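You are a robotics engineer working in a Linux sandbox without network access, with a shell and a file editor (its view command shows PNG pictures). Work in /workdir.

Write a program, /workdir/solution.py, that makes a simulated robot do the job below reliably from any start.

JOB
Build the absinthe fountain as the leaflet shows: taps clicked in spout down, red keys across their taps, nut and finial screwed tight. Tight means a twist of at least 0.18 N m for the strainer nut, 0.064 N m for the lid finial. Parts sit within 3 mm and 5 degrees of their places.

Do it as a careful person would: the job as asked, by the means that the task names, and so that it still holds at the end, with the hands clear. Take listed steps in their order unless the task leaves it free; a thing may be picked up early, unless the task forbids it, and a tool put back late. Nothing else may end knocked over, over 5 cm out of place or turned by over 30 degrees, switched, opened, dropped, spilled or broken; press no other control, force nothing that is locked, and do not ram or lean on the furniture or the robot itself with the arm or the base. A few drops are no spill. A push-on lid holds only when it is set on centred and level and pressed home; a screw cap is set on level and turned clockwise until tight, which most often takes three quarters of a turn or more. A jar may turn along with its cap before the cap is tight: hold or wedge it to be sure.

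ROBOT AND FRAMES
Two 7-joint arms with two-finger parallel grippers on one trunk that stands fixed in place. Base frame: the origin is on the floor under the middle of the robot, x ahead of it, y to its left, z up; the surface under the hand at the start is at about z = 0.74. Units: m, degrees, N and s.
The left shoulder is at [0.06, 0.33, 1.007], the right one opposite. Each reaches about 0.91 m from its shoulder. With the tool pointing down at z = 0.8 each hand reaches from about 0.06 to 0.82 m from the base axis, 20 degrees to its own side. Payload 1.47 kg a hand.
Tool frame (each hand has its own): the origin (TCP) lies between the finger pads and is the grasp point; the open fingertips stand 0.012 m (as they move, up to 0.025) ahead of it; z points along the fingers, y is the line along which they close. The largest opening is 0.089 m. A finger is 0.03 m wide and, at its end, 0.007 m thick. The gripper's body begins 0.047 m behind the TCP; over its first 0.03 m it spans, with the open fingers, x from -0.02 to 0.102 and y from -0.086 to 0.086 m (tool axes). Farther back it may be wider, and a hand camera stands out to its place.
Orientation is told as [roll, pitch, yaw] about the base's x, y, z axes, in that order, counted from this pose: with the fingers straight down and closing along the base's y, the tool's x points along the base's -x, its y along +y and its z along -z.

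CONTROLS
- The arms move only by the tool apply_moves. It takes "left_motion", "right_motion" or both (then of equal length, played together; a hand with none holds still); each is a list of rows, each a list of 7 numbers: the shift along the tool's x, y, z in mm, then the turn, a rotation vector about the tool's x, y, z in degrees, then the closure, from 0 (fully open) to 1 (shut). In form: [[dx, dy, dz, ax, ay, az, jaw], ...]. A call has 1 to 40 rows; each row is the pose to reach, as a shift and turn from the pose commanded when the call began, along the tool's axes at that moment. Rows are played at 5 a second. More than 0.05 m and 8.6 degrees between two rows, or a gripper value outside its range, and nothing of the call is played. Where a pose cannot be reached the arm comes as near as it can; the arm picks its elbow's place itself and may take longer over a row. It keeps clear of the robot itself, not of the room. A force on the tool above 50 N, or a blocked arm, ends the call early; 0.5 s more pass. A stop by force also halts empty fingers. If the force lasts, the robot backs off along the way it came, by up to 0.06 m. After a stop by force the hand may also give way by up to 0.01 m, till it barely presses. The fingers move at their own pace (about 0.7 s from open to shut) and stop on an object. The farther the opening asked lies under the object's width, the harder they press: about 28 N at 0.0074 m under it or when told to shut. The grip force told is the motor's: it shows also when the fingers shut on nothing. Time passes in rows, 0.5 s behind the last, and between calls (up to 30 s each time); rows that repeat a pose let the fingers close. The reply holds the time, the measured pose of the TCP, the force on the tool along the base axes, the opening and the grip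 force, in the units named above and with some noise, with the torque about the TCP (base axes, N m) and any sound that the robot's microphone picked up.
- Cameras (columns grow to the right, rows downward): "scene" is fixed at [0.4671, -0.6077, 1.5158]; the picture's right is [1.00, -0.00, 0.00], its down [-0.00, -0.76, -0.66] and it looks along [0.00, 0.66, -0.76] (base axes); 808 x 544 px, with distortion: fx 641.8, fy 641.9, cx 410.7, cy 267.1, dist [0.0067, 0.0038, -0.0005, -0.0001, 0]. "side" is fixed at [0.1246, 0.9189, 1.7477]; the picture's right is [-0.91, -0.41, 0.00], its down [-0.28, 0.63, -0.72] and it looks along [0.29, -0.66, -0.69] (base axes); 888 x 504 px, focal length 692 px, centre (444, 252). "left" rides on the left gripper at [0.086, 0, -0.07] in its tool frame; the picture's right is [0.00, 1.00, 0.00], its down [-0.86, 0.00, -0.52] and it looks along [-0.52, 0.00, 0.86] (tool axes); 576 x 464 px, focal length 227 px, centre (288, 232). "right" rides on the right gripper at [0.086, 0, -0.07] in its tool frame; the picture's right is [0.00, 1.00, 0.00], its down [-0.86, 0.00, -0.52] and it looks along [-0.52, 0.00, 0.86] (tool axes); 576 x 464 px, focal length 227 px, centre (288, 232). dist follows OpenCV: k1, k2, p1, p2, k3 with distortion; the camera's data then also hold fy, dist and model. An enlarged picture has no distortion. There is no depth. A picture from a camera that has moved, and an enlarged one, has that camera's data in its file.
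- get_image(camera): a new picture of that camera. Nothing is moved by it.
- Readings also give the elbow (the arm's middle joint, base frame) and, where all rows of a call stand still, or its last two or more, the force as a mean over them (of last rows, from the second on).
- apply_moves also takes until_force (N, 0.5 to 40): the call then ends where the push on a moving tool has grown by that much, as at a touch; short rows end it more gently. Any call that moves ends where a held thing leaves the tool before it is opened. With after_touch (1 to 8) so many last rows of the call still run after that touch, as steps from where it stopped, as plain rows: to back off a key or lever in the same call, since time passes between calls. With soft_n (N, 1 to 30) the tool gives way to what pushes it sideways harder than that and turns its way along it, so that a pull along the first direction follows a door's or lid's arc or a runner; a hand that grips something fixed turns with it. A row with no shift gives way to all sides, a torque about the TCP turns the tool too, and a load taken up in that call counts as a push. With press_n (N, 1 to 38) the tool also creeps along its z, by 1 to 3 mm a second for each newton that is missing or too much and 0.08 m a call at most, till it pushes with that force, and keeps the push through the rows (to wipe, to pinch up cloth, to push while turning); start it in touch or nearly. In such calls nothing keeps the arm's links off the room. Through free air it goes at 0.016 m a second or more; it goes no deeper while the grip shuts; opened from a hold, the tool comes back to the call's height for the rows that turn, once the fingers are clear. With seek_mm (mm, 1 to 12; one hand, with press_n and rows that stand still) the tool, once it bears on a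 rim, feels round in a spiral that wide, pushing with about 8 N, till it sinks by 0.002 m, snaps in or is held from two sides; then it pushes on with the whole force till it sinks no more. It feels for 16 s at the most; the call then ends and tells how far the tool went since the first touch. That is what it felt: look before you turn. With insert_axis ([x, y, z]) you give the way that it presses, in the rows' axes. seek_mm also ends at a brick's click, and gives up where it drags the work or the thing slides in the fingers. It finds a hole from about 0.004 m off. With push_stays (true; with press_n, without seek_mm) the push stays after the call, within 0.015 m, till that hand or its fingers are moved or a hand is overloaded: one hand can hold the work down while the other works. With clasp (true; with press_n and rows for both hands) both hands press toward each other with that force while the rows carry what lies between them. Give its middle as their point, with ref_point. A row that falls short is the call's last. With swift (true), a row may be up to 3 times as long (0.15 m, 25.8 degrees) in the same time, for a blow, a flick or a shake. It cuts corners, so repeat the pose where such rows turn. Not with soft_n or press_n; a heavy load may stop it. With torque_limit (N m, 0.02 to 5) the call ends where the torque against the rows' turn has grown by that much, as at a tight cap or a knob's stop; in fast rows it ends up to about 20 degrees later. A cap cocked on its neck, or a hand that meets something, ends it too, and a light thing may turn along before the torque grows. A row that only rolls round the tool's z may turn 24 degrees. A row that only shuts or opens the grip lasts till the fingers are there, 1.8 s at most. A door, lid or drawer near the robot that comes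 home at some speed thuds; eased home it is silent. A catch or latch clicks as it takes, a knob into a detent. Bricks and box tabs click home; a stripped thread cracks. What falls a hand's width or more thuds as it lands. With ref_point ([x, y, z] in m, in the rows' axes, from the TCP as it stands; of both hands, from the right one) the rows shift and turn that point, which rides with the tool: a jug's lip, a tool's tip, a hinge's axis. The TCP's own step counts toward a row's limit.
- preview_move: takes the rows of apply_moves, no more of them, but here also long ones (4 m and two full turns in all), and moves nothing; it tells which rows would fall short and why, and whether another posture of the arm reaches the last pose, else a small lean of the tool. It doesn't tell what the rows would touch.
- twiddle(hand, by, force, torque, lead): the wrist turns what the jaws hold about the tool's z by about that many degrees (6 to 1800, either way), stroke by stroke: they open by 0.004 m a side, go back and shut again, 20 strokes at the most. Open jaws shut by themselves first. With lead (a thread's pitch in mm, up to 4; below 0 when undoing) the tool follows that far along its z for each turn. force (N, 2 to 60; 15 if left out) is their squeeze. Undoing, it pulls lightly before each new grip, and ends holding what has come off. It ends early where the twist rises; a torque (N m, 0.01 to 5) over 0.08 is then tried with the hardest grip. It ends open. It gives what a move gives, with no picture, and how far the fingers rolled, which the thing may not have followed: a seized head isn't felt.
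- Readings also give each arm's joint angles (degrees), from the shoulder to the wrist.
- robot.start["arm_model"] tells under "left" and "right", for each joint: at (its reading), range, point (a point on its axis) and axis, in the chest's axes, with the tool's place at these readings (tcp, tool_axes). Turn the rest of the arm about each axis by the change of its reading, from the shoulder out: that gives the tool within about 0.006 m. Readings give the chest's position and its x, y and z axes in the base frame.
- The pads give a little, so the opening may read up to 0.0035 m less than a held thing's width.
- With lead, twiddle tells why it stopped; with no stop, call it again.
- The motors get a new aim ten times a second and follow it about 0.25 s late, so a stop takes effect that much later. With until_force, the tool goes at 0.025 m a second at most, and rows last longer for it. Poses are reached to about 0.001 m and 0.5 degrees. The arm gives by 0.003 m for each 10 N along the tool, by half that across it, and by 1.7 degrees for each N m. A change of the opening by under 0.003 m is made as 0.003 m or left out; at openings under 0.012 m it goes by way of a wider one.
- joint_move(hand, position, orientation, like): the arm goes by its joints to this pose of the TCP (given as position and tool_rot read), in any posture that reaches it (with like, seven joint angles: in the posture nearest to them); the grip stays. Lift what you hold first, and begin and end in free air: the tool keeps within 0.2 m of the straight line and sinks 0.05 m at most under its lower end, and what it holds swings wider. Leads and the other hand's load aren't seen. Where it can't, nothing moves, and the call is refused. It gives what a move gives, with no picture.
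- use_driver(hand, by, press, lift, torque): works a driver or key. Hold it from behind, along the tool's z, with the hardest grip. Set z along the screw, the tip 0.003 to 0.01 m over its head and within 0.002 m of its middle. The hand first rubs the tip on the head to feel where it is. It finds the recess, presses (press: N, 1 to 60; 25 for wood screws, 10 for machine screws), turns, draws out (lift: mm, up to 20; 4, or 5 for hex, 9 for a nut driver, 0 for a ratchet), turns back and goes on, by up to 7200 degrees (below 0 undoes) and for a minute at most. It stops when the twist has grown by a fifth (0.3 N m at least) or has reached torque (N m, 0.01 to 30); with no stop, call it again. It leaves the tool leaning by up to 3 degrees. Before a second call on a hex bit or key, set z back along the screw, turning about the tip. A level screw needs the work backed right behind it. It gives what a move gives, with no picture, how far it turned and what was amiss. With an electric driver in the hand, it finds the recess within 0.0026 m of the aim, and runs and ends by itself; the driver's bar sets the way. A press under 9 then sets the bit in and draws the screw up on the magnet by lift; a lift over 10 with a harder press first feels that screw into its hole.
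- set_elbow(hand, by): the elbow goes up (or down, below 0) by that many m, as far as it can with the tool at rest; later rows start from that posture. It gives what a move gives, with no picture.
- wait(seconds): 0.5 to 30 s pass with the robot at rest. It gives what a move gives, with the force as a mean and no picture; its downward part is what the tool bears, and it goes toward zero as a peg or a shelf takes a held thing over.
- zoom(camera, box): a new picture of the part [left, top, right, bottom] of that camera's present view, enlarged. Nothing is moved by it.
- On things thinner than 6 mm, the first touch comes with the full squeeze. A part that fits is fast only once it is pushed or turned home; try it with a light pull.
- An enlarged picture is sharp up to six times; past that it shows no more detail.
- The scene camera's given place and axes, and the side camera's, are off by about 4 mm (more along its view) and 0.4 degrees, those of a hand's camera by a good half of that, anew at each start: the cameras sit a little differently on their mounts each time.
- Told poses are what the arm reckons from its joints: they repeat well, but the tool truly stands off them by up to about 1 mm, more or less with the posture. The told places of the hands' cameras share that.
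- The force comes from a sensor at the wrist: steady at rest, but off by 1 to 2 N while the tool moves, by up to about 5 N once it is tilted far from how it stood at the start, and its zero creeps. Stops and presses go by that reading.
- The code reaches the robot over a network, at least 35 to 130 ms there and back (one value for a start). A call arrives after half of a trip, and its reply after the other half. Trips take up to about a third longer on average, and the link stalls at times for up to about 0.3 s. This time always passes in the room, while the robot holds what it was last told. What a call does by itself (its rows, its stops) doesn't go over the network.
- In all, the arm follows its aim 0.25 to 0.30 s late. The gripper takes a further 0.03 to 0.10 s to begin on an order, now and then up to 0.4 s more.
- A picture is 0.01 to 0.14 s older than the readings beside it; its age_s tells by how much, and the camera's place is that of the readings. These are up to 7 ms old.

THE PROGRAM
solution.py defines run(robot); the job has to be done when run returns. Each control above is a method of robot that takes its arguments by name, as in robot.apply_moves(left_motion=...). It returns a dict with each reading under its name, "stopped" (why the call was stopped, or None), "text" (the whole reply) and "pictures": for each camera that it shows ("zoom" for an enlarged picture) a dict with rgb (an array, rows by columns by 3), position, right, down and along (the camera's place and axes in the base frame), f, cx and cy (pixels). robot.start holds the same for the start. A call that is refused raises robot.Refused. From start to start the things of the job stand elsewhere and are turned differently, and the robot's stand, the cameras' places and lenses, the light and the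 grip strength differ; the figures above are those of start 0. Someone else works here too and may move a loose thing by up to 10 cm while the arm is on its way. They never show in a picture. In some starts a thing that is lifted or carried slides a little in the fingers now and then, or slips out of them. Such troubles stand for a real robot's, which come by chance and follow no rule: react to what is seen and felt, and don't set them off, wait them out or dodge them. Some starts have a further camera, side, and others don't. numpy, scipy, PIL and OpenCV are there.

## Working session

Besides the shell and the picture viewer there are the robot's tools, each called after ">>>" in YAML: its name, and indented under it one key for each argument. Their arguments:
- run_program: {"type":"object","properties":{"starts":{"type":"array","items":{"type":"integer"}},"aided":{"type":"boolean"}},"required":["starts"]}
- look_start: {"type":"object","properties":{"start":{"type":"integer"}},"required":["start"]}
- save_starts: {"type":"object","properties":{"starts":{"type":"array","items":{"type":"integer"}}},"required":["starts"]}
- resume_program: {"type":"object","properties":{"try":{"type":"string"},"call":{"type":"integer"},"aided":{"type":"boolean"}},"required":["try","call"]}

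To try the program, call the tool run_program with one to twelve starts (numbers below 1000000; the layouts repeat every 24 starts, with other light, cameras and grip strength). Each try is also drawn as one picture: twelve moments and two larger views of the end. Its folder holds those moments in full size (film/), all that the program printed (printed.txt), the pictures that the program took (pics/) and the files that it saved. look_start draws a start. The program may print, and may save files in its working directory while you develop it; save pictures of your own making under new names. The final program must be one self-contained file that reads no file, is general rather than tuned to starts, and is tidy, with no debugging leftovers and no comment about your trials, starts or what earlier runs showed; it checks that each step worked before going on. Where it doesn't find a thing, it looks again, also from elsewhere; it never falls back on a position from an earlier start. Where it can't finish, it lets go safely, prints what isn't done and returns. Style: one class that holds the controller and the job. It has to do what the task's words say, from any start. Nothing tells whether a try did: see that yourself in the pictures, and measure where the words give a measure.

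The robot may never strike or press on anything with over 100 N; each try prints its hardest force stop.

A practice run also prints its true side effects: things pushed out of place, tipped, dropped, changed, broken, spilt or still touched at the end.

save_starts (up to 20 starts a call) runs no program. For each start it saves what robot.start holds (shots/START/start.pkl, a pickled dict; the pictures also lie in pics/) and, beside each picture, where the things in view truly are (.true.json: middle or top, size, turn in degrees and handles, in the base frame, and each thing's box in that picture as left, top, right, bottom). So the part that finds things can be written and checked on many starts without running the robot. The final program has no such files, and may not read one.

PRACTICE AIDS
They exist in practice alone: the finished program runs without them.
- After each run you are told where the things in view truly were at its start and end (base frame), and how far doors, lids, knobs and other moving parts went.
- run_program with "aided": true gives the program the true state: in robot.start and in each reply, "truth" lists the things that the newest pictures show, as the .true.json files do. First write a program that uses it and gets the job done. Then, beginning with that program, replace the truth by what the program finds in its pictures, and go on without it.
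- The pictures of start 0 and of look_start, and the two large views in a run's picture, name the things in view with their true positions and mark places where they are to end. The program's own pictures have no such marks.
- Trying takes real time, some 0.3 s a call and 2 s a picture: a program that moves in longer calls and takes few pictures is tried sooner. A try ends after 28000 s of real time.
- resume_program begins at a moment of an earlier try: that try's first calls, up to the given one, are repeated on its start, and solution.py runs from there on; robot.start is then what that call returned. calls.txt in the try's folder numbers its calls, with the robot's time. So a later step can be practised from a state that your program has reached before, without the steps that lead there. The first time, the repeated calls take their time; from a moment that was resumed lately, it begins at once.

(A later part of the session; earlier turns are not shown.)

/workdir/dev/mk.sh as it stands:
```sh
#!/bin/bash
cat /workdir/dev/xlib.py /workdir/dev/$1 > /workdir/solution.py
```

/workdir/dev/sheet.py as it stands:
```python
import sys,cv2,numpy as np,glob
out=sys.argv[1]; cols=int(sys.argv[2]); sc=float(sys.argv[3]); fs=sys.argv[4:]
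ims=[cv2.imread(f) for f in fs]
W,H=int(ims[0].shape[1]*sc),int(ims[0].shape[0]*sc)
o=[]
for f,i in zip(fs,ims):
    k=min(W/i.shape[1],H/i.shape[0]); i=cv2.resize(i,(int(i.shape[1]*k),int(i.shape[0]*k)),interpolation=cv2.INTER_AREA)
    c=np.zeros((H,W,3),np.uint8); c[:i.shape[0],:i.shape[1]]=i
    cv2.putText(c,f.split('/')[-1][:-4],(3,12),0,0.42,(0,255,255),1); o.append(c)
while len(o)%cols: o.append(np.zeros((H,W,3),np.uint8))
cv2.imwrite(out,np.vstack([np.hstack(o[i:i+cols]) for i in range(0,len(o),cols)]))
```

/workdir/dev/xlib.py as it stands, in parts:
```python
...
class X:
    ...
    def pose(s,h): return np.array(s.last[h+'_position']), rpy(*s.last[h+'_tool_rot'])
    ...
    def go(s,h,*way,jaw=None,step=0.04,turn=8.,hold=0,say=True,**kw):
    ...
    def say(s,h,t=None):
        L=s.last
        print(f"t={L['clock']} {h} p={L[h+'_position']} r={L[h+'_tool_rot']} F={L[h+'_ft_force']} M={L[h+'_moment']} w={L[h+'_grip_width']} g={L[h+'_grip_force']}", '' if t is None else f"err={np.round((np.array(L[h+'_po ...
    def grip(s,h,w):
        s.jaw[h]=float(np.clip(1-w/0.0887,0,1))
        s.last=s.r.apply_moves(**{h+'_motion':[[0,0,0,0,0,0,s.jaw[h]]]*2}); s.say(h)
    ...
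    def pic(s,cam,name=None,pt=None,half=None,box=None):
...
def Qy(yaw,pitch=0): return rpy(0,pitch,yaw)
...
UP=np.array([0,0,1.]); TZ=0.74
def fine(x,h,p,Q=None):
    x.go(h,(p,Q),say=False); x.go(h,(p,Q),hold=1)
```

View /workdir/tmp/a.png

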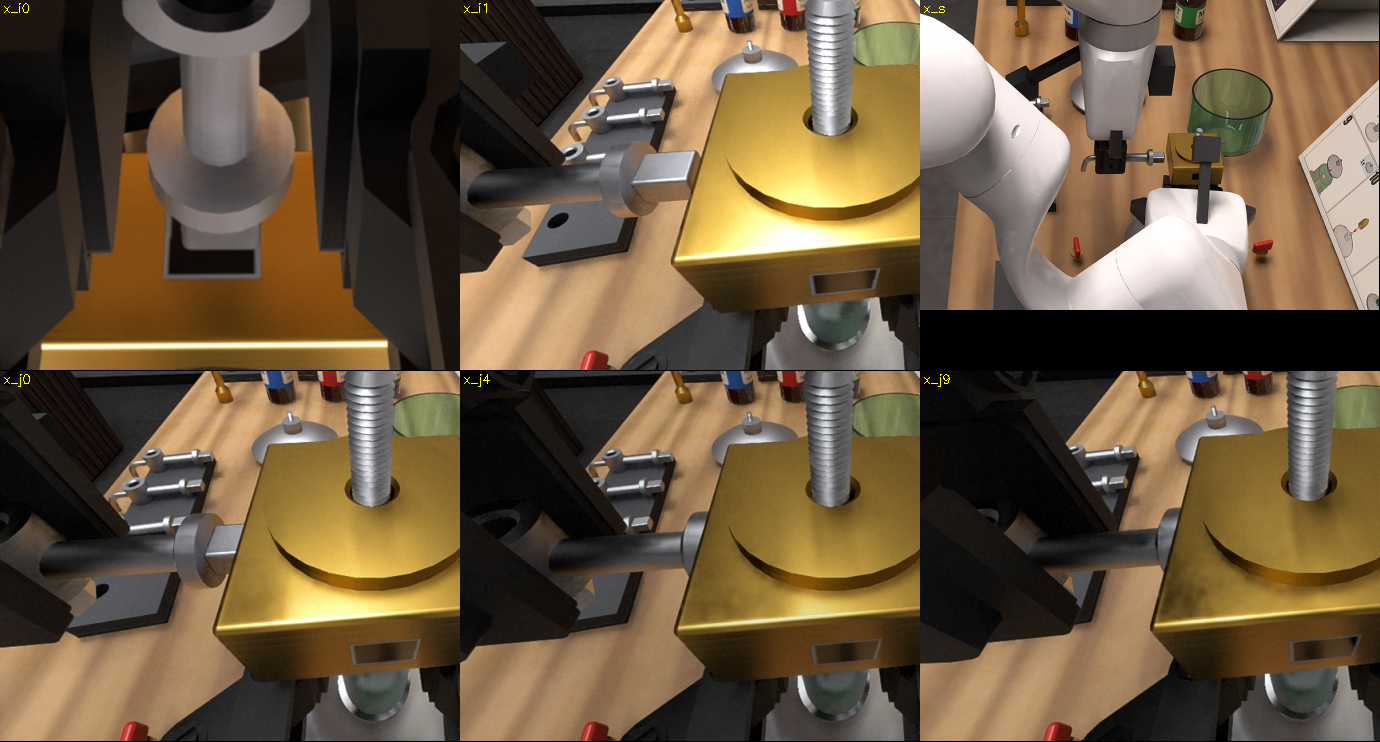

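```bash
cd /workdir; grep -c heard runs/014_start0/printed.txt; tail -2 runs/014_start0/calls.txt; cat > dev/e10.py <<'E'
def run(robot):
    x=X(robot); F=np.array([0.620,0.040,0.74])
    x.jaw={'left':1,'right':1}
    for i in range(7):
        x.last=robot.apply_moves(left_motion=[[-2,0,0,0,0,0,1]]*3); x.say('left')
        if 'heard' in x.last['text']: break
    x.pic('left','i0',x.pose('left')[0]+[0.04,0,-0.017],0.03)
    x.last=robot.apply_moves(left_motion=[[(i+1)*2+9,0,0,0,0,0,1]]*3); x.say('left')
    for i in range(5):
        x.last=robot.apply_moves(left_motion=[[1,0,0,0,0,0,1]]*3); x.say('left')
    x.pic('left','i1',x.pose('left')[0]+[0.04,0,-0.017],0.03)
E
dev/mk.sh e10.py
```

```text
0
78 113.0 s zoom
79 113.1 s zoom
```

>>> resume_program:
  try: "014_start0"
  call: 78

```text
start 0: the program ran to its end; ended at 130 s after 15 calls; force stops 0; side effects: af stem is still touched; af tap3 is still touched; picture: runs/015_start0/film.png
truly, at the start (base frame, m): stem sleeve middle [0.747, 0.102, 0.79], turned -127.0 degrees; tap hub middle [0.734, -0.205, 0.755], turned 86.0 degrees; tap key middle [0.484, -0.231, 0.756], turned -24.0 degrees; tap key middle [0.375, -0.135, 0.756], turned 171.0 degrees; tap key middle [0.716, 0.025, 0.756], turned 16.0 degrees; tap key middle [0.496, 0.023, 0.756], turned -84.0 degrees; bowl seal middle [0.542, -0.246, 0.744], turned -179.0 degrees; fountain bowl middle [0.7, 0.233, 0.782], turned -132.0 degrees; fountain lid middle [0.547, 0.33, 0.765], turned 90.0 degrees; drip tap middle [0.418, 0.281, 0.761], turned -84.0 degrees; drip tap middle [0.424, 0.229, 0.761], turned -84.0 degrees; drip tap middle [0.429, 0.177, 0.761], turned -84.0 degrees; drip tap middle [0.434, 0.126, 0.761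], turned -84.0 degrees; strainer nut middle [0.523, -0.067, 0.752], turned -173.0 degrees; lid finial middle [0.653, -0.169, 0.751], turned 165.0 degrees; tap holder middle [0.432, 0.204, 0.748], turned -84.0 degrees
truly, at the end (base frame, m): stem sleeve middle [0.62, 0.04, 0.83], turned -126.0 degrees; tap hub middle [0.62, 0.041, 0.895], turned 87.0 degrees; tap key middle [0.484, -0.231, 0.756], turned -24.0 degrees; tap key middle [0.375, -0.135, 0.756], turned 171.0 degrees; tap key middle [0.716, 0.025, 0.756], turned 16.0 degrees; tap key middle [0.496, 0.023, 0.756], turned -84.0 degrees; bowl seal middle [0.542, -0.246, 0.744], turned -179.0 degrees; fountain bowl middle [0.7, 0.233, 0.782], turned -132.0 degrees; fountain lid middle [0.547, 0.33, 0.765], turned 90.0 degrees; drip tap middle [0.418, 0.282, 0.761], turned -84.0 degrees; drip tap middle [0.423, 0.23, 0.761], turned -84.0 degrees; drip tap middle [0.429, 0.178, 0.761], turned -84.0 degrees; drip tap middle [0.539, 0.044, 0.891], turned -90.0 degrees; strainer nut middle [0.523, -0.067, 0.752], turned -173.0 degrees; lid finial middle [0.653, -0.169, 0.751], turned 165.0 degrees; fountain foot middle [0.62, 0.041, 0.837], turned -91.0 degrees
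t=114.2 left p=[0.5565, 0.0408, 0.9096] r=[0.2, 0.3, 0.1] F=[-19.3, -1.0, 1.5] M=[0.05, 0.43, 0.02] w=0.0188 g=28.1   
t=115.5 left p=[0.5582, 0.041, 0.9096] r=[0.2, 0.3, 0.1] F=[-19.3, -0.6, 1.0] M=[0.0, 0.39, 0.02] w=0.0188 g=28.3   
t=116.8 left p=[0.56, 0.0408, 0.9096] r=[0.2, 0.3, 0.2] F=[-19.5, 0.0, 1.4] M=[0.02, 0.42, 0.03] w=0.0188 g=28.0   
t=118.0 left p=[0.5628, 0.0413, 0.9092] r=[0.2, 0.3, 0.2] F=[-19.3, 0.1, 1.4] M=[-0.01, 0.45, 0.03] w=0.0188 g=28.2   
t=119.2 left p=[0.5649, 0.0413, 0.9091] r=[0.2, 0.3, 0.2] F=[-18.5, 0.1, 0.6] M=[-0.02, 0.45, 0.03] w=0.0188 g=27.9   
t=120.5 left p=[0.5665, 0.0409, 0.9095] r=[0.2, 0.3, 0.2] F=[-19.7, 0.2, 0.9] M=[0.01, 0.41, 0.02] w=0.0188 g=27.6   
t=121.8 left p=[0.5727, 0.0416, 0.9103] r=[0.1, -0.6, -0.1] F=[-9.4, -2.7, -1.0] M=[0.03, 0.2, -0.16] w=0.0087 g=27.9   ['heard: snap']
t=123.2 left p=[0.5547, 0.0441, 0.9118] r=[0.2, -1.3, 0.5] F=[0.3, -0.6, -0.3] M=[0.08, 0.06, 0.02] w=0.0087 g=28.0   ['heard: pop']
t=124.4 left p=[0.5537, 0.0439, 0.9127] r=[0.2, -1.3, 0.5] F=[0.2, -0.4, -0.4] M=[0.06, 0.04, 0.02] w=0.0087 g=27.5   
t=125.7 left p=[0.5525, 0.0439, 0.9123] r=[0.2, -1.3, 0.5] F=[0.2, -0.5, -0.2] M=[0.07, 0.03, 0.01] w=0.0087 g=27.6   
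t=126.9 left p=[0.5514, 0.0437, 0.9124] r=[0.2, -1.3, 0.5] F=[0.2, -0.2, -0.4] M=[0.02, 0.05, 0.0] w=0.0087 g=28.0   
t=128.2 left p=[0.5508, 0.044, 0.9123] r=[0.2, -1.3, 0.5] F=[0.1, -0.2, -0.4] M=[0.02, 0.02, 0.01] w=0.0087 g=27.4   
t=129.5 left p=[0.5498, 0.0439, 0.9121] r=[0.2, -1.3, 0.5] F=[0.0, -0.3, -0.3] M=[0.03, 0.01, 0.0] w=0.0087 g=28.0
```

```bash
cd /workdir; sed -n 40,48p runs/010_start0/calls.txt | tr '\n' ';'; cat >> dev/xlib.py <<'E'
def both(x,dl,dr,n=3,**kw):
    m={}
    for h,d in(('left',dl),('right',dr)):
        m[h+'_motion']=[[float(v) for v in x.pose(h)[1].T@np.array(d)*1000]+[0,0,0,x.jaw[h]]]*n
    x.last=x.r.apply_moves(**m,**kw)
    L=x.last; print(L['left_position'],L['left_tool_rot'],L['left_ft_force'],L['left_grip_width'],'|',L['right_position'],L['right_ft_force'],L['right_grip_width'],[l for l in L['text'].split('\n') if 'heard' in l],L['stopped'] or '')
E
cat > dev/e11.py <<'E'
def run(robot):
    x=X(robot); F=np.array([0.620,0.040,0.74])
    a=np.array([math.cos(math.radians(6)),math.sin(math.radians(6)),0]); B=np.array([0.434,0.126,0.766])-a*0.015
    x.grip('left',0.02)
    Q=Qy(6); g=B-a*0.0258+UP*0.018
    x.go('left',(g+UP*0.1,Q),(g+UP*0.04,Q)); x.pic('left','t0',B,0.06); fine(x,'left',g,Q)
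    x.grip('left',0); x.pic('left','t1',B,0.06);x.go('left',(g+UP*0.13,Q),step=0.015); x.pic('left','t2',B+UP*.13,0.06)
    Q=Qy(0); g=F+[-0.027-0.045-0.0258,0.0005,0.153+0.018+0.001]
    fine(x,'left',g-[0.02,0,0],Q)
    Qr=Qy(-90,90)
    x.go('right',([0.6,-0.2,0.98],Qy(-90,50)),([0.58,-0.12,0.84],Qr))
    x.pic('right','i1',F+[-0.05,0,0.153],0.08);x.pic('left','i0',F+[-0.035,0,0.153],0.03)
E
dev/mk.sh e11.py
```

```text
40 66.4 s apply_moves;41 68.7 s apply_moves;42 69.8 s apply_moves;43 71.4 s apply_moves;44 71.5 s zoom;45 74.3 s apply_moves;46 75.8 s apply_moves;47 78.5 s apply_moves;48 78.6 s zoom;
```

>>> resume_program:
  try: "010_start0"
  call: 45

```text
start 0: the program ran to its end; ended at 92 s after 14 calls; force stops 0; side effects: af tap3 is still touched; picture: runs/016_start0/film.png
truly, at the start (base frame, m): stem sleeve middle [0.747, 0.102, 0.79], turned -127.0 degrees; tap hub middle [0.734, -0.205, 0.755], turned 86.0 degrees; tap key middle [0.484, -0.231, 0.756], turned -24.0 degrees; tap key middle [0.375, -0.135, 0.756], turned 171.0 degrees; tap key middle [0.716, 0.025, 0.756], turned 16.0 degrees; tap key middle [0.496, 0.023, 0.756], turned -84.0 degrees; bowl seal middle [0.542, -0.246, 0.744], turned -179.0 degrees; fountain bowl middle [0.7, 0.233, 0.782], turned -132.0 degrees; fountain lid middle [0.547, 0.33, 0.765], turned 90.0 degrees; drip tap middle [0.418, 0.281, 0.761], turned -84.0 degrees; drip tap middle [0.424, 0.229, 0.761], turned -84.0 degrees; drip tap middle [0.429, 0.177, 0.761], turned -84.0 degrees; drip tap middle [0.434, 0.126, 0.761], turned -84.0 degrees; strainer nut middle [0.523, -0.067, 0.752], turned -173.0 degrees; lid finial middle [0.653, -0.169, 0.751], turned 165.0 degrees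; tap holder middle [0.432, 0.204, 0.748], turned -84.0 degrees
truly, at the end (base frame, m): stem sleeve middle [0.621, 0.04, 0.83], turned -126.0 degrees; tap hub middle [0.62, 0.04, 0.895], turned 90.0 degrees; tap key middle [0.484, -0.231, 0.756], turned -24.0 degrees; tap key middle [0.375, -0.135, 0.756], turned 171.0 degrees; tap key middle [0.716, 0.025, 0.756], turned 16.0 degrees; tap key middle [0.496, 0.023, 0.756], turned -84.0 degrees; bowl seal middle [0.542, -0.246, 0.744], turned -179.0 degrees; fountain bowl middle [0.7, 0.233, 0.782], turned -132.0 degrees; fountain lid middle [0.547, 0.33, 0.765], turned 90.0 degrees; drip tap middle [0.418, 0.281, 0.761], turned -84.0 degrees; drip tap middle [0.424, 0.229, 0.761], turned -84.0 degrees; drip tap middle [0.429, 0.177, 0.761], turned -84.0 degrees; drip tap middle [0.543, 0.042, 0.888], turned -90.0 degrees; strainer nut middle [0.523, -0.067, 0.752], turned -173.0 degrees; lid finial middle [0.653, -0.169, 0.751], turned 165.0 degrees; fountain foot middle [0.62, 0.04, 0.837], turned -90.0 degrees
t=75.8 left p=[0.45, 0.2983, 1.0819] r=[0.3, 0.2, 0.3] F=[0.3, 0.0, 0.3] M=[-0.01, 0.08, 0.01] w=0.0203 g=0.0   
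t=78.5 left p=[0.3931, 0.1222, 0.8239] r=[0.1, 0.2, 6.0] F=[0.1, -0.4, -0.2] M=[0.04, 0.04, 0.0] w=0.0203 g=0.0 err=[-0.3  0.5 -0.1]  
t=80.6 left p=[0.3939, 0.1214, 0.7841] r=[-0.4, 0.2, 6.0] F=[-0.1, -0.6, 0.1] M=[0.08, 0.01, 0.01] w=0.0203 g=0.0 err=[ 0.5 -0.3  0.1]  
t=81.8 left p=[0.394, 0.1214, 0.7841] r=[-0.4, 0.2, 5.9] F=[0.0, -0.6, 0.2] M=[0.07, 0.0, 0.0] w=0.0061 g=27.7   
t=84.4 left p=[0.3927, 0.1215, 0.9144] r=[0.3, -0.1, 6.0] F=[0.3, -0.4, -0.4] M=[0.05, 0.09, -0.01] w=0.0061 g=27.2 err=[-0.7 -0.2  0.4]  
t=87.0 left p=[0.502, 0.0415, 0.9117] r=[-0.1, 0.4, 0.1] F=[0.2, -0.7, -0.2] M=[0.1, 0.05, 0.0] w=0.0061 g=27.5 err=[-0.2  1.  -0.3]  
t=91.4 right p=[0.5805, -0.1216, 0.8395] r=[52.0, 89.9, -38.3] F=[0.0, 0.2, 0.0] M=[0.0, 0.06, 0.03] w=0.0887 g=0.0 err=[ 0.5 -1.6 -0.5]
```

```bash
cd /workdir/runs/016_start0; python3 ../../dev/sheet.py ../../tmp/a.png 3 0.8 x_t{0,1,2}.png x_i0.png x_i1.png; tail -1 calls.txt
```

```text
59 91.6 s zoom
```

View /workdir/tmp/a.png

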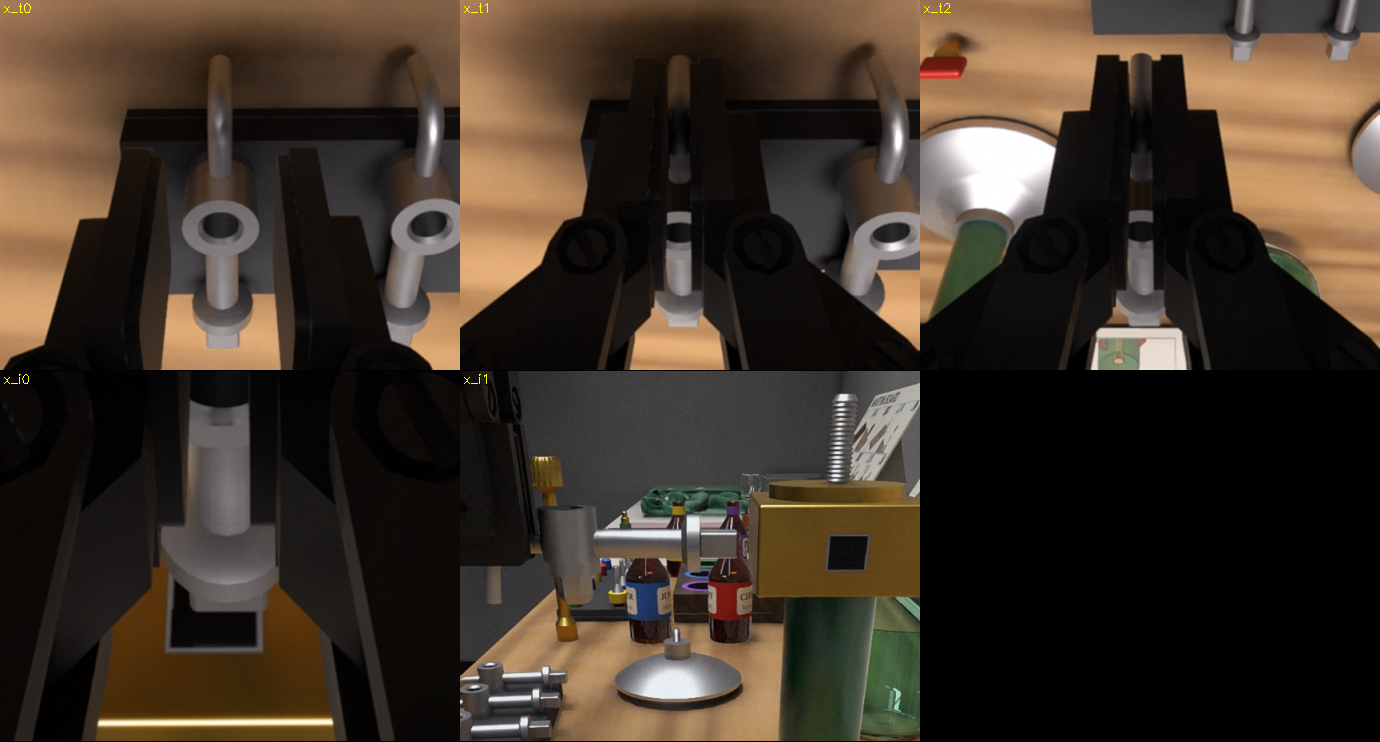

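```bash
cd /workdir; ls; ls dev runs shots | head -100; cat dev/xlib.py; cat dev/mk.sh; cat dev/geo.py; cat dev/sheet.py
```

```text
dev
pics
runs
shots
solution.py
start0
tmp
dev:
e1.py
e10.py
e11.py
e2.py
e3.py
e4.py
e5.py
e6.py
e7.py
e8.py
e9.py
geo.py
mk.sh
sheet.py
xlib.py

runs:
002_start0
004_start0
005_start0
006_start0
007_start0
008_start0
009_start0
010_start0
011_start0
012_start0
013_start0
014_start0
015_start0
016_start0

shots:
0
1
10
11
12
13
2
3
4
5
6
7
8
9
import numpy as np, cv2, math, pickle, time
from scipy.spatial.transform import Rotation as Rot
R0=np.diag([-1.,1.,-1.])
def rpy(r,p,y): return Rot.from_euler('xyz',[r,p,y],degrees=True).as_matrix()@R0
def rz(a): return Rot.from_euler('z',a,degrees=True).as_matrix()
def ry(a): return Rot.from_euler('y',a,degrees=True).as_matrix()
def rx(a): return Rot.from_euler('x',a,degrees=True).as_matrix()
CAMP=np.array([0.086,0,-0.07]); CAMA=np.array([-0.517,0,0.856])
class X:
    def __init__(s,robot):
        s.r=robot; s.last=robot.start; s.jaw={'left':0.,'right':0.}; s.n=0; s.shots=[]
        for h in s.jaw:
            s.jaw[h]=0. if s.last[h+'_grip_force']<5 and s.last[h+'_grip_width']>0.085 else (1. if s.last[h+'_grip_force']>5 else 1-s.last[h+'_grip_width']/0.0887)
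    def pose(s,h): return np.array(s.last[h+'_position']), rpy(*s.last[h+'_tool_rot'])
    def rows(s,h,way,jaw=None,step=0.04,turn=8.):
        p0,Q0=s.pose(h); rows=[]; p,Q=p0,Q0
        j=s.jaw[h] if jaw is None else jaw
        for (p1,Q1) in way:
            p1=p if p1 is None else np.array(p1,float); Q1=Q if Q1 is None else Q1
            rv=Rot.from_matrix(Q.T@Q1).as_rotvec()
            n=max(1,int(math.ceil(max(np.linalg.norm(p1-p)/step,np.degrees(np.linalg.norm(rv))/turn))))
            for i in range(1,n+1):
                pp=p+(p1-p)*i/n; QQ=Q@Rot.from_rotvec(rv*i/n).as_matrix()
                rows.append((pp,QQ))
            p,Q=p1,Q1
        return rows,j
    def go(s,h,*way,jaw=None,step=0.04,turn=8.,hold=0,say=True,**kw):
        rows,j=s.rows(h,way,jaw,step,turn); s.jaw[h]=j
        rows+= [rows[-1]]*hold
        while rows:
            p0,Q0=s.pose(h); ch,rows=rows[:38],rows[38:]
            m=[list(Q0.T@(p-p0)*1000)+list(Rot.from_matrix(Q0.T@Q).as_rotvec(degrees=True))+[j] for p,Q in ch]
            s.last=s.r.apply_moves(**{h+'_motion':[[float(v) for v in r] for r in m]},**kw)
            if s.last['stopped']: break
        if say: s.say(h,ch[-1][0])
        return s.last
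    def say(s,h,t=None):
        L=s.last
        print(f"t={L['clock']} {h} p={L[h+'_position']} r={L[h+'_tool_rot']} F={L[h+'_ft_force']} M={L[h+'_moment']} w={L[h+'_grip_width']} g={L[h+'_grip_force']}", '' if t is None else f"err={np.round((np.array(L[h+'_position'])-t)*1000,1)}", (L['stopped'] or '')[:70], [l for l in L['text'].split('\n')[19:] if not l.startswith(('chest','left','right','stopped in'))] or '')
    def grip(s,h,w):
        s.jaw[h]=float(np.clip(1-w/0.0887,0,1))
        s.last=s.r.apply_moves(**{h+'_motion':[[0,0,0,0,0,0,s.jaw[h]]]*2}); s.say(h)
    def aim(s,h,pt,dist,Q):
        return np.array(pt)-Q@(CAMP+dist*CAMA)
    def pic(s,cam,name=None,pt=None,half=None,box=None):
        if pt is not None:
            if cam in('left','right'):
                p,Q=s.pose(cam); c=p+Q@CAMP; A=Q@CAMA; Rr=Q[:,1]; D=np.cross(A,Rr); f=227.1; cx,cy=288,232; W,H=576,464
            else:
                P=s.r.get_image(camera=cam)['pictures'][cam]; c=P['position'];A=P['along'];Rr=P['right'];D=P['down'];f=P['f'];cx=P['cx'];cy=P['cy'];H,W=P['rgb'].shape[:2]
            d=np.array(pt)-c; z=d@A; u=cx+f*(d@Rr)/z; v=cy+f*(d@D)/z; hw=f*half/z; hh=hw*H/W
            hw=min(hw,W/2-1);hh=hw*H/W;u=np.clip(u,hw,W-hw);v=np.clip(v,hh,H-hh);box=[u-hw,v-hh,u+hw,v+hh]
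        r=s.r.zoom(camera=cam,box=[float(b) for b in box]) if box is not None else s.r.get_image(camera=cam)
        P=r['pictures']['zoom' if box is not None else cam]
        s.n+=1; name=name or f'p{s.n}'
        cv2.imwrite(f'x_{name}.png',P['rgb'][...,::-1])
        P=dict(P); P['read']={k:v for k,v in s.last.items() if k not in('pictures','text')}; P['box']=box
        pickle.dump(P,open(f'x_{name}.pkl','wb'))
        return P
def tip(w): return 0.012+math.sqrt(0.0547**2-(w/2-0.009)**2)-0.0416
def Qy(yaw,pitch=0): return rpy(0,pitch,yaw)
def at(pt,Q,d): return np.array(pt,float)-Q[:,2]*d
UP=np.array([0,0,1.]); TZ=0.74
def fine(x,h,p,Q=None):
    x.go(h,(p,Q),say=False); x.go(h,(p,Q),hold=1)
def both(x,dl,dr,n=3,**kw):
    m={}
    for h,d in(('left',dl),('right',dr)):
        m[h+'_motion']=[[float(v) for v in x.pose(h)[1].T@np.array(d)*1000]+[0,0,0,x.jaw[h]]]*n
    x.last=x.r.apply_moves(**m,**kw)
    L=x.last; print(L['left_position'],L['left_tool_rot'],L['left_ft_force'],L['left_grip_width'],'|',L['right_position'],L['right_ft_force'],L['right_grip_width'],[l for l in L['text'].split('\n') if 'heard' in l],L['stopped'] or '')
#!/bin/bash
cat /workdir/dev/xlib.py /workdir/dev/$1 > /workdir/solution.py
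import numpy as np, pickle, json, cv2
def load(f):
    P=pickle.load(open(f,'rb')); return P
def ray(P,u,v):
    d=np.array(P['along'])+np.array(P['right'])*(u-P['cx'])/P['f']+np.array(P['down'])*(v-P['cy'])/P['f']
    return np.array(P['position']),d/np.linalg.norm(d)
def onz(P,u,v,z):
    o,d=ray(P,u,v); return o+d*(z-o[2])/d[2]
def proj(P,X):
    d=np.array(X)-P['position']; z=d@P['along']
    return np.stack([P['cx']+P['f']*(d@P['right'])/z,P['cy']+P['f']*(d@P['down'])/z],-1)
def tri(obs):
    A=np.zeros((3,3));b=np.zeros(3)
    for P,u,v in obs:
        o,d=ray(P,u,v); M=np.eye(3)-np.outer(d,d); A+=M; b+=M@o
    return np.linalg.solve(A,b)
import sys,cv2,numpy as np,glob
out=sys.argv[1]; cols=int(sys.argv[2]); sc=float(sys.argv[3]); fs=sys.argv[4:]
ims=[cv2.imread(f) for f in fs]
W,H=int(ims[0].shape[1]*sc),int(ims[0].shape[0]*sc)
o=[]
for f,i in zip(fs,ims):
    k=min(W/i.shape[1],H/i.shape[0]); i=cv2.resize(i,(int(i.shape[1]*k),int(i.shape[0]*k)),interpolation=cv2.INTER_AREA)
    c=np.zeros((H,W,3),np.uint8); c[:i.shape[0],:i.shape[1]]=i
    cv2.putText(c,f.split('/')[-1][:-4],(3,12),0,0.42,(0,255,255),1); o.append(c)
while len(o)%cols: o.append(np.zeros((H,W,3),np.uint8))
cv2.imwrite(out,np.vstack([np.hstack(o[i:i+cols]) for i in range(0,len(o),cols)]))
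```

View /workdir/start0/pics/000_scene.png

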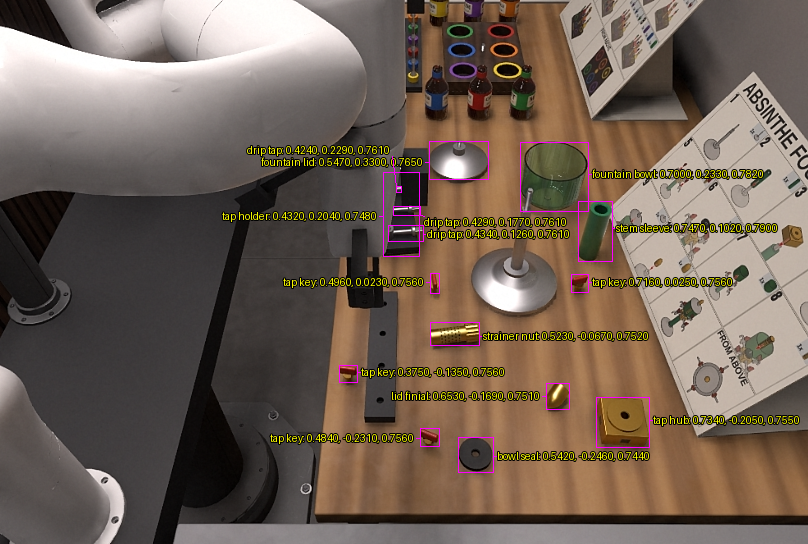

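```bash
cd /workdir; for i in 9 10 11; do echo "== e$i"; cat dev/e$i.py; done; tail -20 runs/016_start0/printed.txt; tail -8 runs/016_start0/calls.txt; cat tmp/m.txt | head -60
```

```text
== e9
def run(robot):
    x=X(robot); F=np.array([0.620,0.040,0.74])
    Q=Qy(0); g=F+[-0.027-0.045,0.0005,0.153+0.015+0.0022]
    x.pic('left','i0',F+[-0.035,0,0.153],0.03); x.pic('right','i1',F+[-0.04,0,0.153],0.06); x.pic('scene','s',F+[-0.04,0,0.153],0.25)
    for i,d in enumerate([-0.012,-0.008,-0.005,-0.003,-0.001,0.001,0.003,0.005,0.007]):
        x.go('left',(g+[d,0,0],Q),step=0.002,hold=2); x.say('right')
        if i%2==0: x.pic('right',f'j{i}',F+[-0.04,0,0.153],0.06)
        if 'click' in x.last['text'] or x.last['left_ft_force'][0]<-30: break
    print(x.last['text'][-300:])
    x.pic('right',f'j9',F+[-0.04,0,0.153],0.06)
== e10
def run(robot):
    x=X(robot); F=np.array([0.620,0.040,0.74])
    x.jaw={'left':1,'right':1}
    for i in range(7):
        x.last=robot.apply_moves(left_motion=[[-2,0,0,0,0,0,1]]*3); x.say('left')
        if 'heard' in x.last['text']: break
    x.pic('left','i0',x.pose('left')[0]+[0.04,0,-0.017],0.03)
    x.last=robot.apply_moves(left_motion=[[(i+1)*2+9,0,0,0,0,0,1]]*3); x.say('left')
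    for i in range(5):
        x.last=robot.apply_moves(left_motion=[[1,0,0,0,0,0,1]]*3); x.say('left')
    x.pic('left','i1',x.pose('left')[0]+[0.04,0,-0.017],0.03)
== e11
def run(robot):
    x=X(robot); F=np.array([0.620,0.040,0.74])
    a=np.array([math.cos(math.radians(6)),math.sin(math.radians(6)),0]); B=np.array([0.434,0.126,0.766])-a*0.015
    x.grip('left',0.02)
    Q=Qy(6); g=B-a*0.0258+UP*0.018
    x.go('left',(g+UP*0.1,Q),(g+UP*0.04,Q)); x.pic('left','t0',B,0.06); fine(x,'left',g,Q)
    x.grip('left',0); x.pic('left','t1',B,0.06);x.go('left',(g+UP*0.13,Q),step=0.015); x.pic('left','t2',B+UP*.13,0.06)
    Q=Qy(0); g=F+[-0.027-0.045-0.0258,0.0005,0.153+0.018+0.001]
    fine(x,'left',g-[0.02,0,0],Q)
    Qr=Qy(-90,90)
    x.go('right',([0.6,-0.2,0.98],Qy(-90,50)),([0.58,-0.12,0.84],Qr))
    x.pic('right','i1',F+[-0.05,0,0.153],0.08);x.pic('left','i0',F+[-0.035,0,0.153],0.03)
t=75.8 left p=[0.45, 0.2983, 1.0819] r=[0.3, 0.2, 0.3] F=[0.3, 0.0, 0.3] M=[-0.01, 0.08, 0.01] w=0.0203 g=0.0   
t=78.5 left p=[0.3931, 0.1222, 0.8239] r=[0.1, 0.2, 6.0] F=[0.1, -0.4, -0.2] M=[0.04, 0.04, 0.0] w=0.0203 g=0.0 err=[-0.3  0.5 -0.1]  
t=80.6 left p=[0.3939, 0.1214, 0.7841] r=[-0.4, 0.2, 6.0] F=[-0.1, -0.6, 0.1] M=[0.08, 0.01, 0.01] w=0.0203 g=0.0 err=[ 0.5 -0.3  0.1]  
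t=81.8 left p=[0.394, 0.1214, 0.7841] r=[-0.4, 0.2, 5.9] F=[0.0, -0.6, 0.2] M=[0.07, 0.0, 0.0] w=0.0061 g=27.7   
t=84.4 left p=[0.3927, 0.1215, 0.9144] r=[0.3, -0.1, 6.0] F=[0.3, -0.4, -0.4] M=[0.05, 0.09, -0.01] w=0.0061 g=27.2 err=[-0.7 -0.2  0.4]  
t=87.0 left p=[0.502, 0.0415, 0.9117] r=[-0.1, 0.4, 0.1] F=[0.2, -0.7, -0.2] M=[0.1, 0.05, 0.0] w=0.0061 g=27.5 err=[-0.2  1.  -0.3]  
t=91.4 right p=[0.5805, -0.1216, 0.8395] r=[52.0, 89.9, -38.3] F=[0.0, 0.2, 0.0] M=[0.0, 0.06, 0.03] w=0.0887 g=0.0 err=[ 0.5 -1.6 -0.5]  
52 81.9 s zoom
53 84.4 s apply_moves
54 84.5 s zoom
55 85.9 s apply_moves
56 87.0 s apply_moves
57 91.4 s apply_moves
58 91.5 s zoom
59 91.6 s zoom
== 0 ['scene', 'right', 'left', 'side'] [0.4227, 0.1883, 1.0295] [0.4207, -0.193, 1.0562] [0.0, 0.0, 0.0] [-0.0001, -0.0001, 1.0069] [1.0, 0.0004, 0.0]
   scene [ 0.4671 -0.6077  1.5158] 641.8 (544, 808, 3) 227.1 (464, 576, 3) None
     bowl seal [0.542, -0.246, 0.744] [0.042, 0.042, 0.008] -179.0 0 [0.74, 0.748] {}
     drip tap [0.418, 0.281, 0.761] [0.019, 0.03, 0.09] -84.0 90 [0.746, 0.776] {}
     drip tap [0.424, 0.229, 0.761] [0.019, 0.03, 0.09] -84.0 90 [0.746, 0.776] {}
     drip tap [0.429, 0.177, 0.761] [0.019, 0.03, 0.09] -84.0 90 [0.746, 0.776] {}
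     drip tap [0.434, 0.126, 0.761] [0.019, 0.03, 0.09] -84.0 90 [0.746, 0.776] {}
     fountain bowl [0.7, 0.233, 0.782] [0.104, 0.104, 0.085] -132.0 0 [0.74, 0.825] {}
     fountain lid [0.547, 0.33, 0.765] [0.108, 0.108, 0.051] 90.0 0 [0.74, 0.791] {}
     lid finial [0.653, -0.169, 0.751] [0.023, 0.023, 0.033] 165.0 100 [0.733, 0.768] {}
     stem sleeve [0.747, 0.102, 0.79] [0.032, 0.032, 0.1] -127.0 0 [0.74, 0.84] {}
     strainer nut [0.523, -0.067, 0.752] [0.026, 0.026, 0.068] -173.0 88 [0.738, 0.767] {}
     tap holder [0.432, 0.204, 0.748] [0.21, 0.06, 0.016] -84.0 0 [0.74, 0.756] {}
     tap hub [0.734, -0.205, 0.755] [0.054, 0.054, 0.03] 86.0 0 [0.74, 0.77] {}
     tap key [0.375, -0.135, 0.756] [0.024, 0.015, 0.032] 171.0 0 [0.74, 0.772] {}
     tap key [0.484, -0.231, 0.756] [0.024, 0.015, 0.032] -24.0 0 [0.74, 0.772] {}
     tap key [0.496, 0.023, 0.756] [0.024, 0.015, 0.032] -84.0 0 [0.74, 0.772] {}
     tap key [0.716, 0.025, 0.756] [0.024, 0.015, 0.032] 16.0 0 [0.74, 0.772] {}
== 1 ['scene', 'right', 'left', 'side'] [0.383, 0.0811, 1.0572] [0.3636, -0.2859, 1.1004] [0.0, 0.0, 0.0] [0.0001, 0.0001, 1.007] [1.0, 0.0004, 0.0]
   scene [ 0.0394 -0.7705  1.1551] 694.2 (544, 808, 3) 227.1 (464, 576, 3) None
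     bowl seal [0.572, -0.321, 0.744] [0.042, 0.042, 0.008] 132.0 0 [0.74, 0.748] {}
     drip tap [0.418, 0.15, 0.761] [0.019, 0.03, 0.09] -89.0 90 [0.746, 0.776] {}
     drip tap [0.419, 0.046, 0.761] [0.019, 0.03, 0.09] -89.0 90 [0.746, 0.776] {}
     drip tap [0.419, 0.098, 0.761] [0.019, 0.03, 0.09] -89.0 90 [0.746, 0.776] {}
     drip tap [0.42, -0.006, 0.761] [0.019, 0.03, 0.09] -89.0 90 [0.746, 0.776] {}
     fountain bowl [0.625, 0.091, 0.782] [0.104, 0.104, 0.085] 80.0 0 [0.74, 0.825] {}
     fountain lid [0.631, 0.269, 0.765] [0.108, 0.108, 0.051] 161.0 0 [0.74, 0.791] {}
     lid finial [0.684, -0.259, 0.751] [0.023, 0.023, 0.033] -122.0 100 [0.733, 0.768] {}
     stem sleeve [0.758, -0.152, 0.79] [0.032, 0.032, 0.1] -146.0 0 [0.74, 0.84] {}
     strainer nut [0.768, -0.081, 0.752] [0.026, 0.026, 0.068] 64.0 88 [0.738, 0.767] {}
     tap holder [0.425, 0.072, 0.748] [0.21, 0.06, 0.016] -89.0 0 [0.74, 0.756] {}
     tap hub [0.515, -0.19, 0.755] [0.054, 0.054, 0.03] 87.0 0 [0.74, 0.77] {}
     tap key [0.365, -0.269, 0.756] [0.024, 0.015, 0.032] -74.0 0 [0.74, 0.772] {}
     tap key [0.474, -0.392, 0.756] [0.024, 0.015, 0.032] -118.0 0 [0.74, 0.772] {}
     tap key [0.525, -0.257, 0.756] [0.024, 0.015, 0.032] 75.0 0 [0.74, 0.772] {}
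     tap key [0.661, -0.167, 0.756] [0.024, 0.015, 0.032] -70.0 0 [0.74, 0.772] {}
== 2 ['scene', 'right', 'left', 'side'] [0.4519, 0.0979, 1.039] [0.4985, -0.3228, 0.9931] [0.0, 0.0, 0.0] [0.0, 0.0001, 1.007] [1.0, 0.0004, 0.0]
   scene [ 0.9778 -0.3186  1.6456] 525.0 (544, 808, 3) 227.1 (464, 576, 3) None
     bowl seal [0.77, -0.292, 0.744] [0.042, 0.042, 0.008] -82.0 0 [0.74, 0.748] {}
     drip tap [0.469, 0.175, 0.761] [0.019, 0.03, 0.09] -81.0 90 [0.746, 0.776] {}
     drip tap [0.477, 0.123, 0.761] [0.019, 0.03, 0.09] -81.0 90 [0.746, 0.776] {}
     drip tap [0.485, 0.072, 0.761] [0.019, 0.03, 0.09] -81.0 90 [0.746, 0.776] {}
     drip tap [0.492, 0.02, 0.761] [0.019, 0.03, 0.09] -81.0 90 [0.746, 0.776] {}
     fountain bowl [0.734, 0.113, 0.782] [0.104, 0.104, 0.085] -141.0 0 [0.74, 0.825] {}
     fountain lid [0.683, 0.269, 0.765] [0.108, 0.108, 0.051] -89.0 0 [0.74, 0.791] {}
     key holder [0.47, -0.195, 0.748] [0.21, 0.04, 0.016] -90.0 0 [0.74, 0.756] {}
     lid finial [0.731, -0.218, 0.751] [0.023, 0.023, 0.033] -39.0 100 [0.733, 0.768] {}
     stem sleeve [0.806, -0.034, 0.79] [0.032, 0.032, 0.1] 6.0 0 [0.74, 0.84] {}
     strainer nut [0.545, -0.157, 0.752] [0.026, 0.026, 0.068] -152.0 88 [0.738, 0.767] {}
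     tap hub [0.645, -0.215, 0.755] [0.054, 0.054, 0.03] -131.0 0 [0.74, 0.77] {}
     tap key [0.425, -0.217, 0.756] [0.024, 0.015, 0.032] 164.0 0 [0.74, 0.772] {}
     tap key [0.514, -0.349, 0.756] [0.024, 0.015, 0.032] 62.0 0 [0.74, 0.772] {}
     tap key [0.646, -0.287, 0.756] [0.024, 0.015, 0.032] 138.0 0 [0.74, 0.772] {}
     tap key [0.788, -0.09, 0.756] [0.024, 0.015, 0.032] 0.0 0 [0.74, 0.772] {}
== 3 ['scene', 'right', 'left', 'side'] [0.4475, 0.1179, 1.0358] [0.3945, -0.2417, 1.0884] [0.0, 0.0, 0.1] [0.0, -0.0001, 1.0071] [1.0, 0.0004, 0.0]
   scene [ 0.1722 -0.7646  1.3627] 654.9 (544, 808, 3) 227.1 (464, 576, 3) None
     bowl seal [0.769, -0.275, 0.744] [0.042, 0.042, 0.008] 27.0 0 [0.74, 0.748] {}
     drip tap [0.412, 0.195, 0.761] [0.019, 0.03, 0.09] -86.0 90 [0.746, 0.776] {}
     drip tap [0.416, 0.143, 0.761] [0.019, 0.03, 0.09] -86.0 90 [0.746, 0.776] {}
     drip tap [0.42, 0.091, 0.761] [0.019, 0.03, 0.09] -86.0 90 [0.746, 0.776] {}
```

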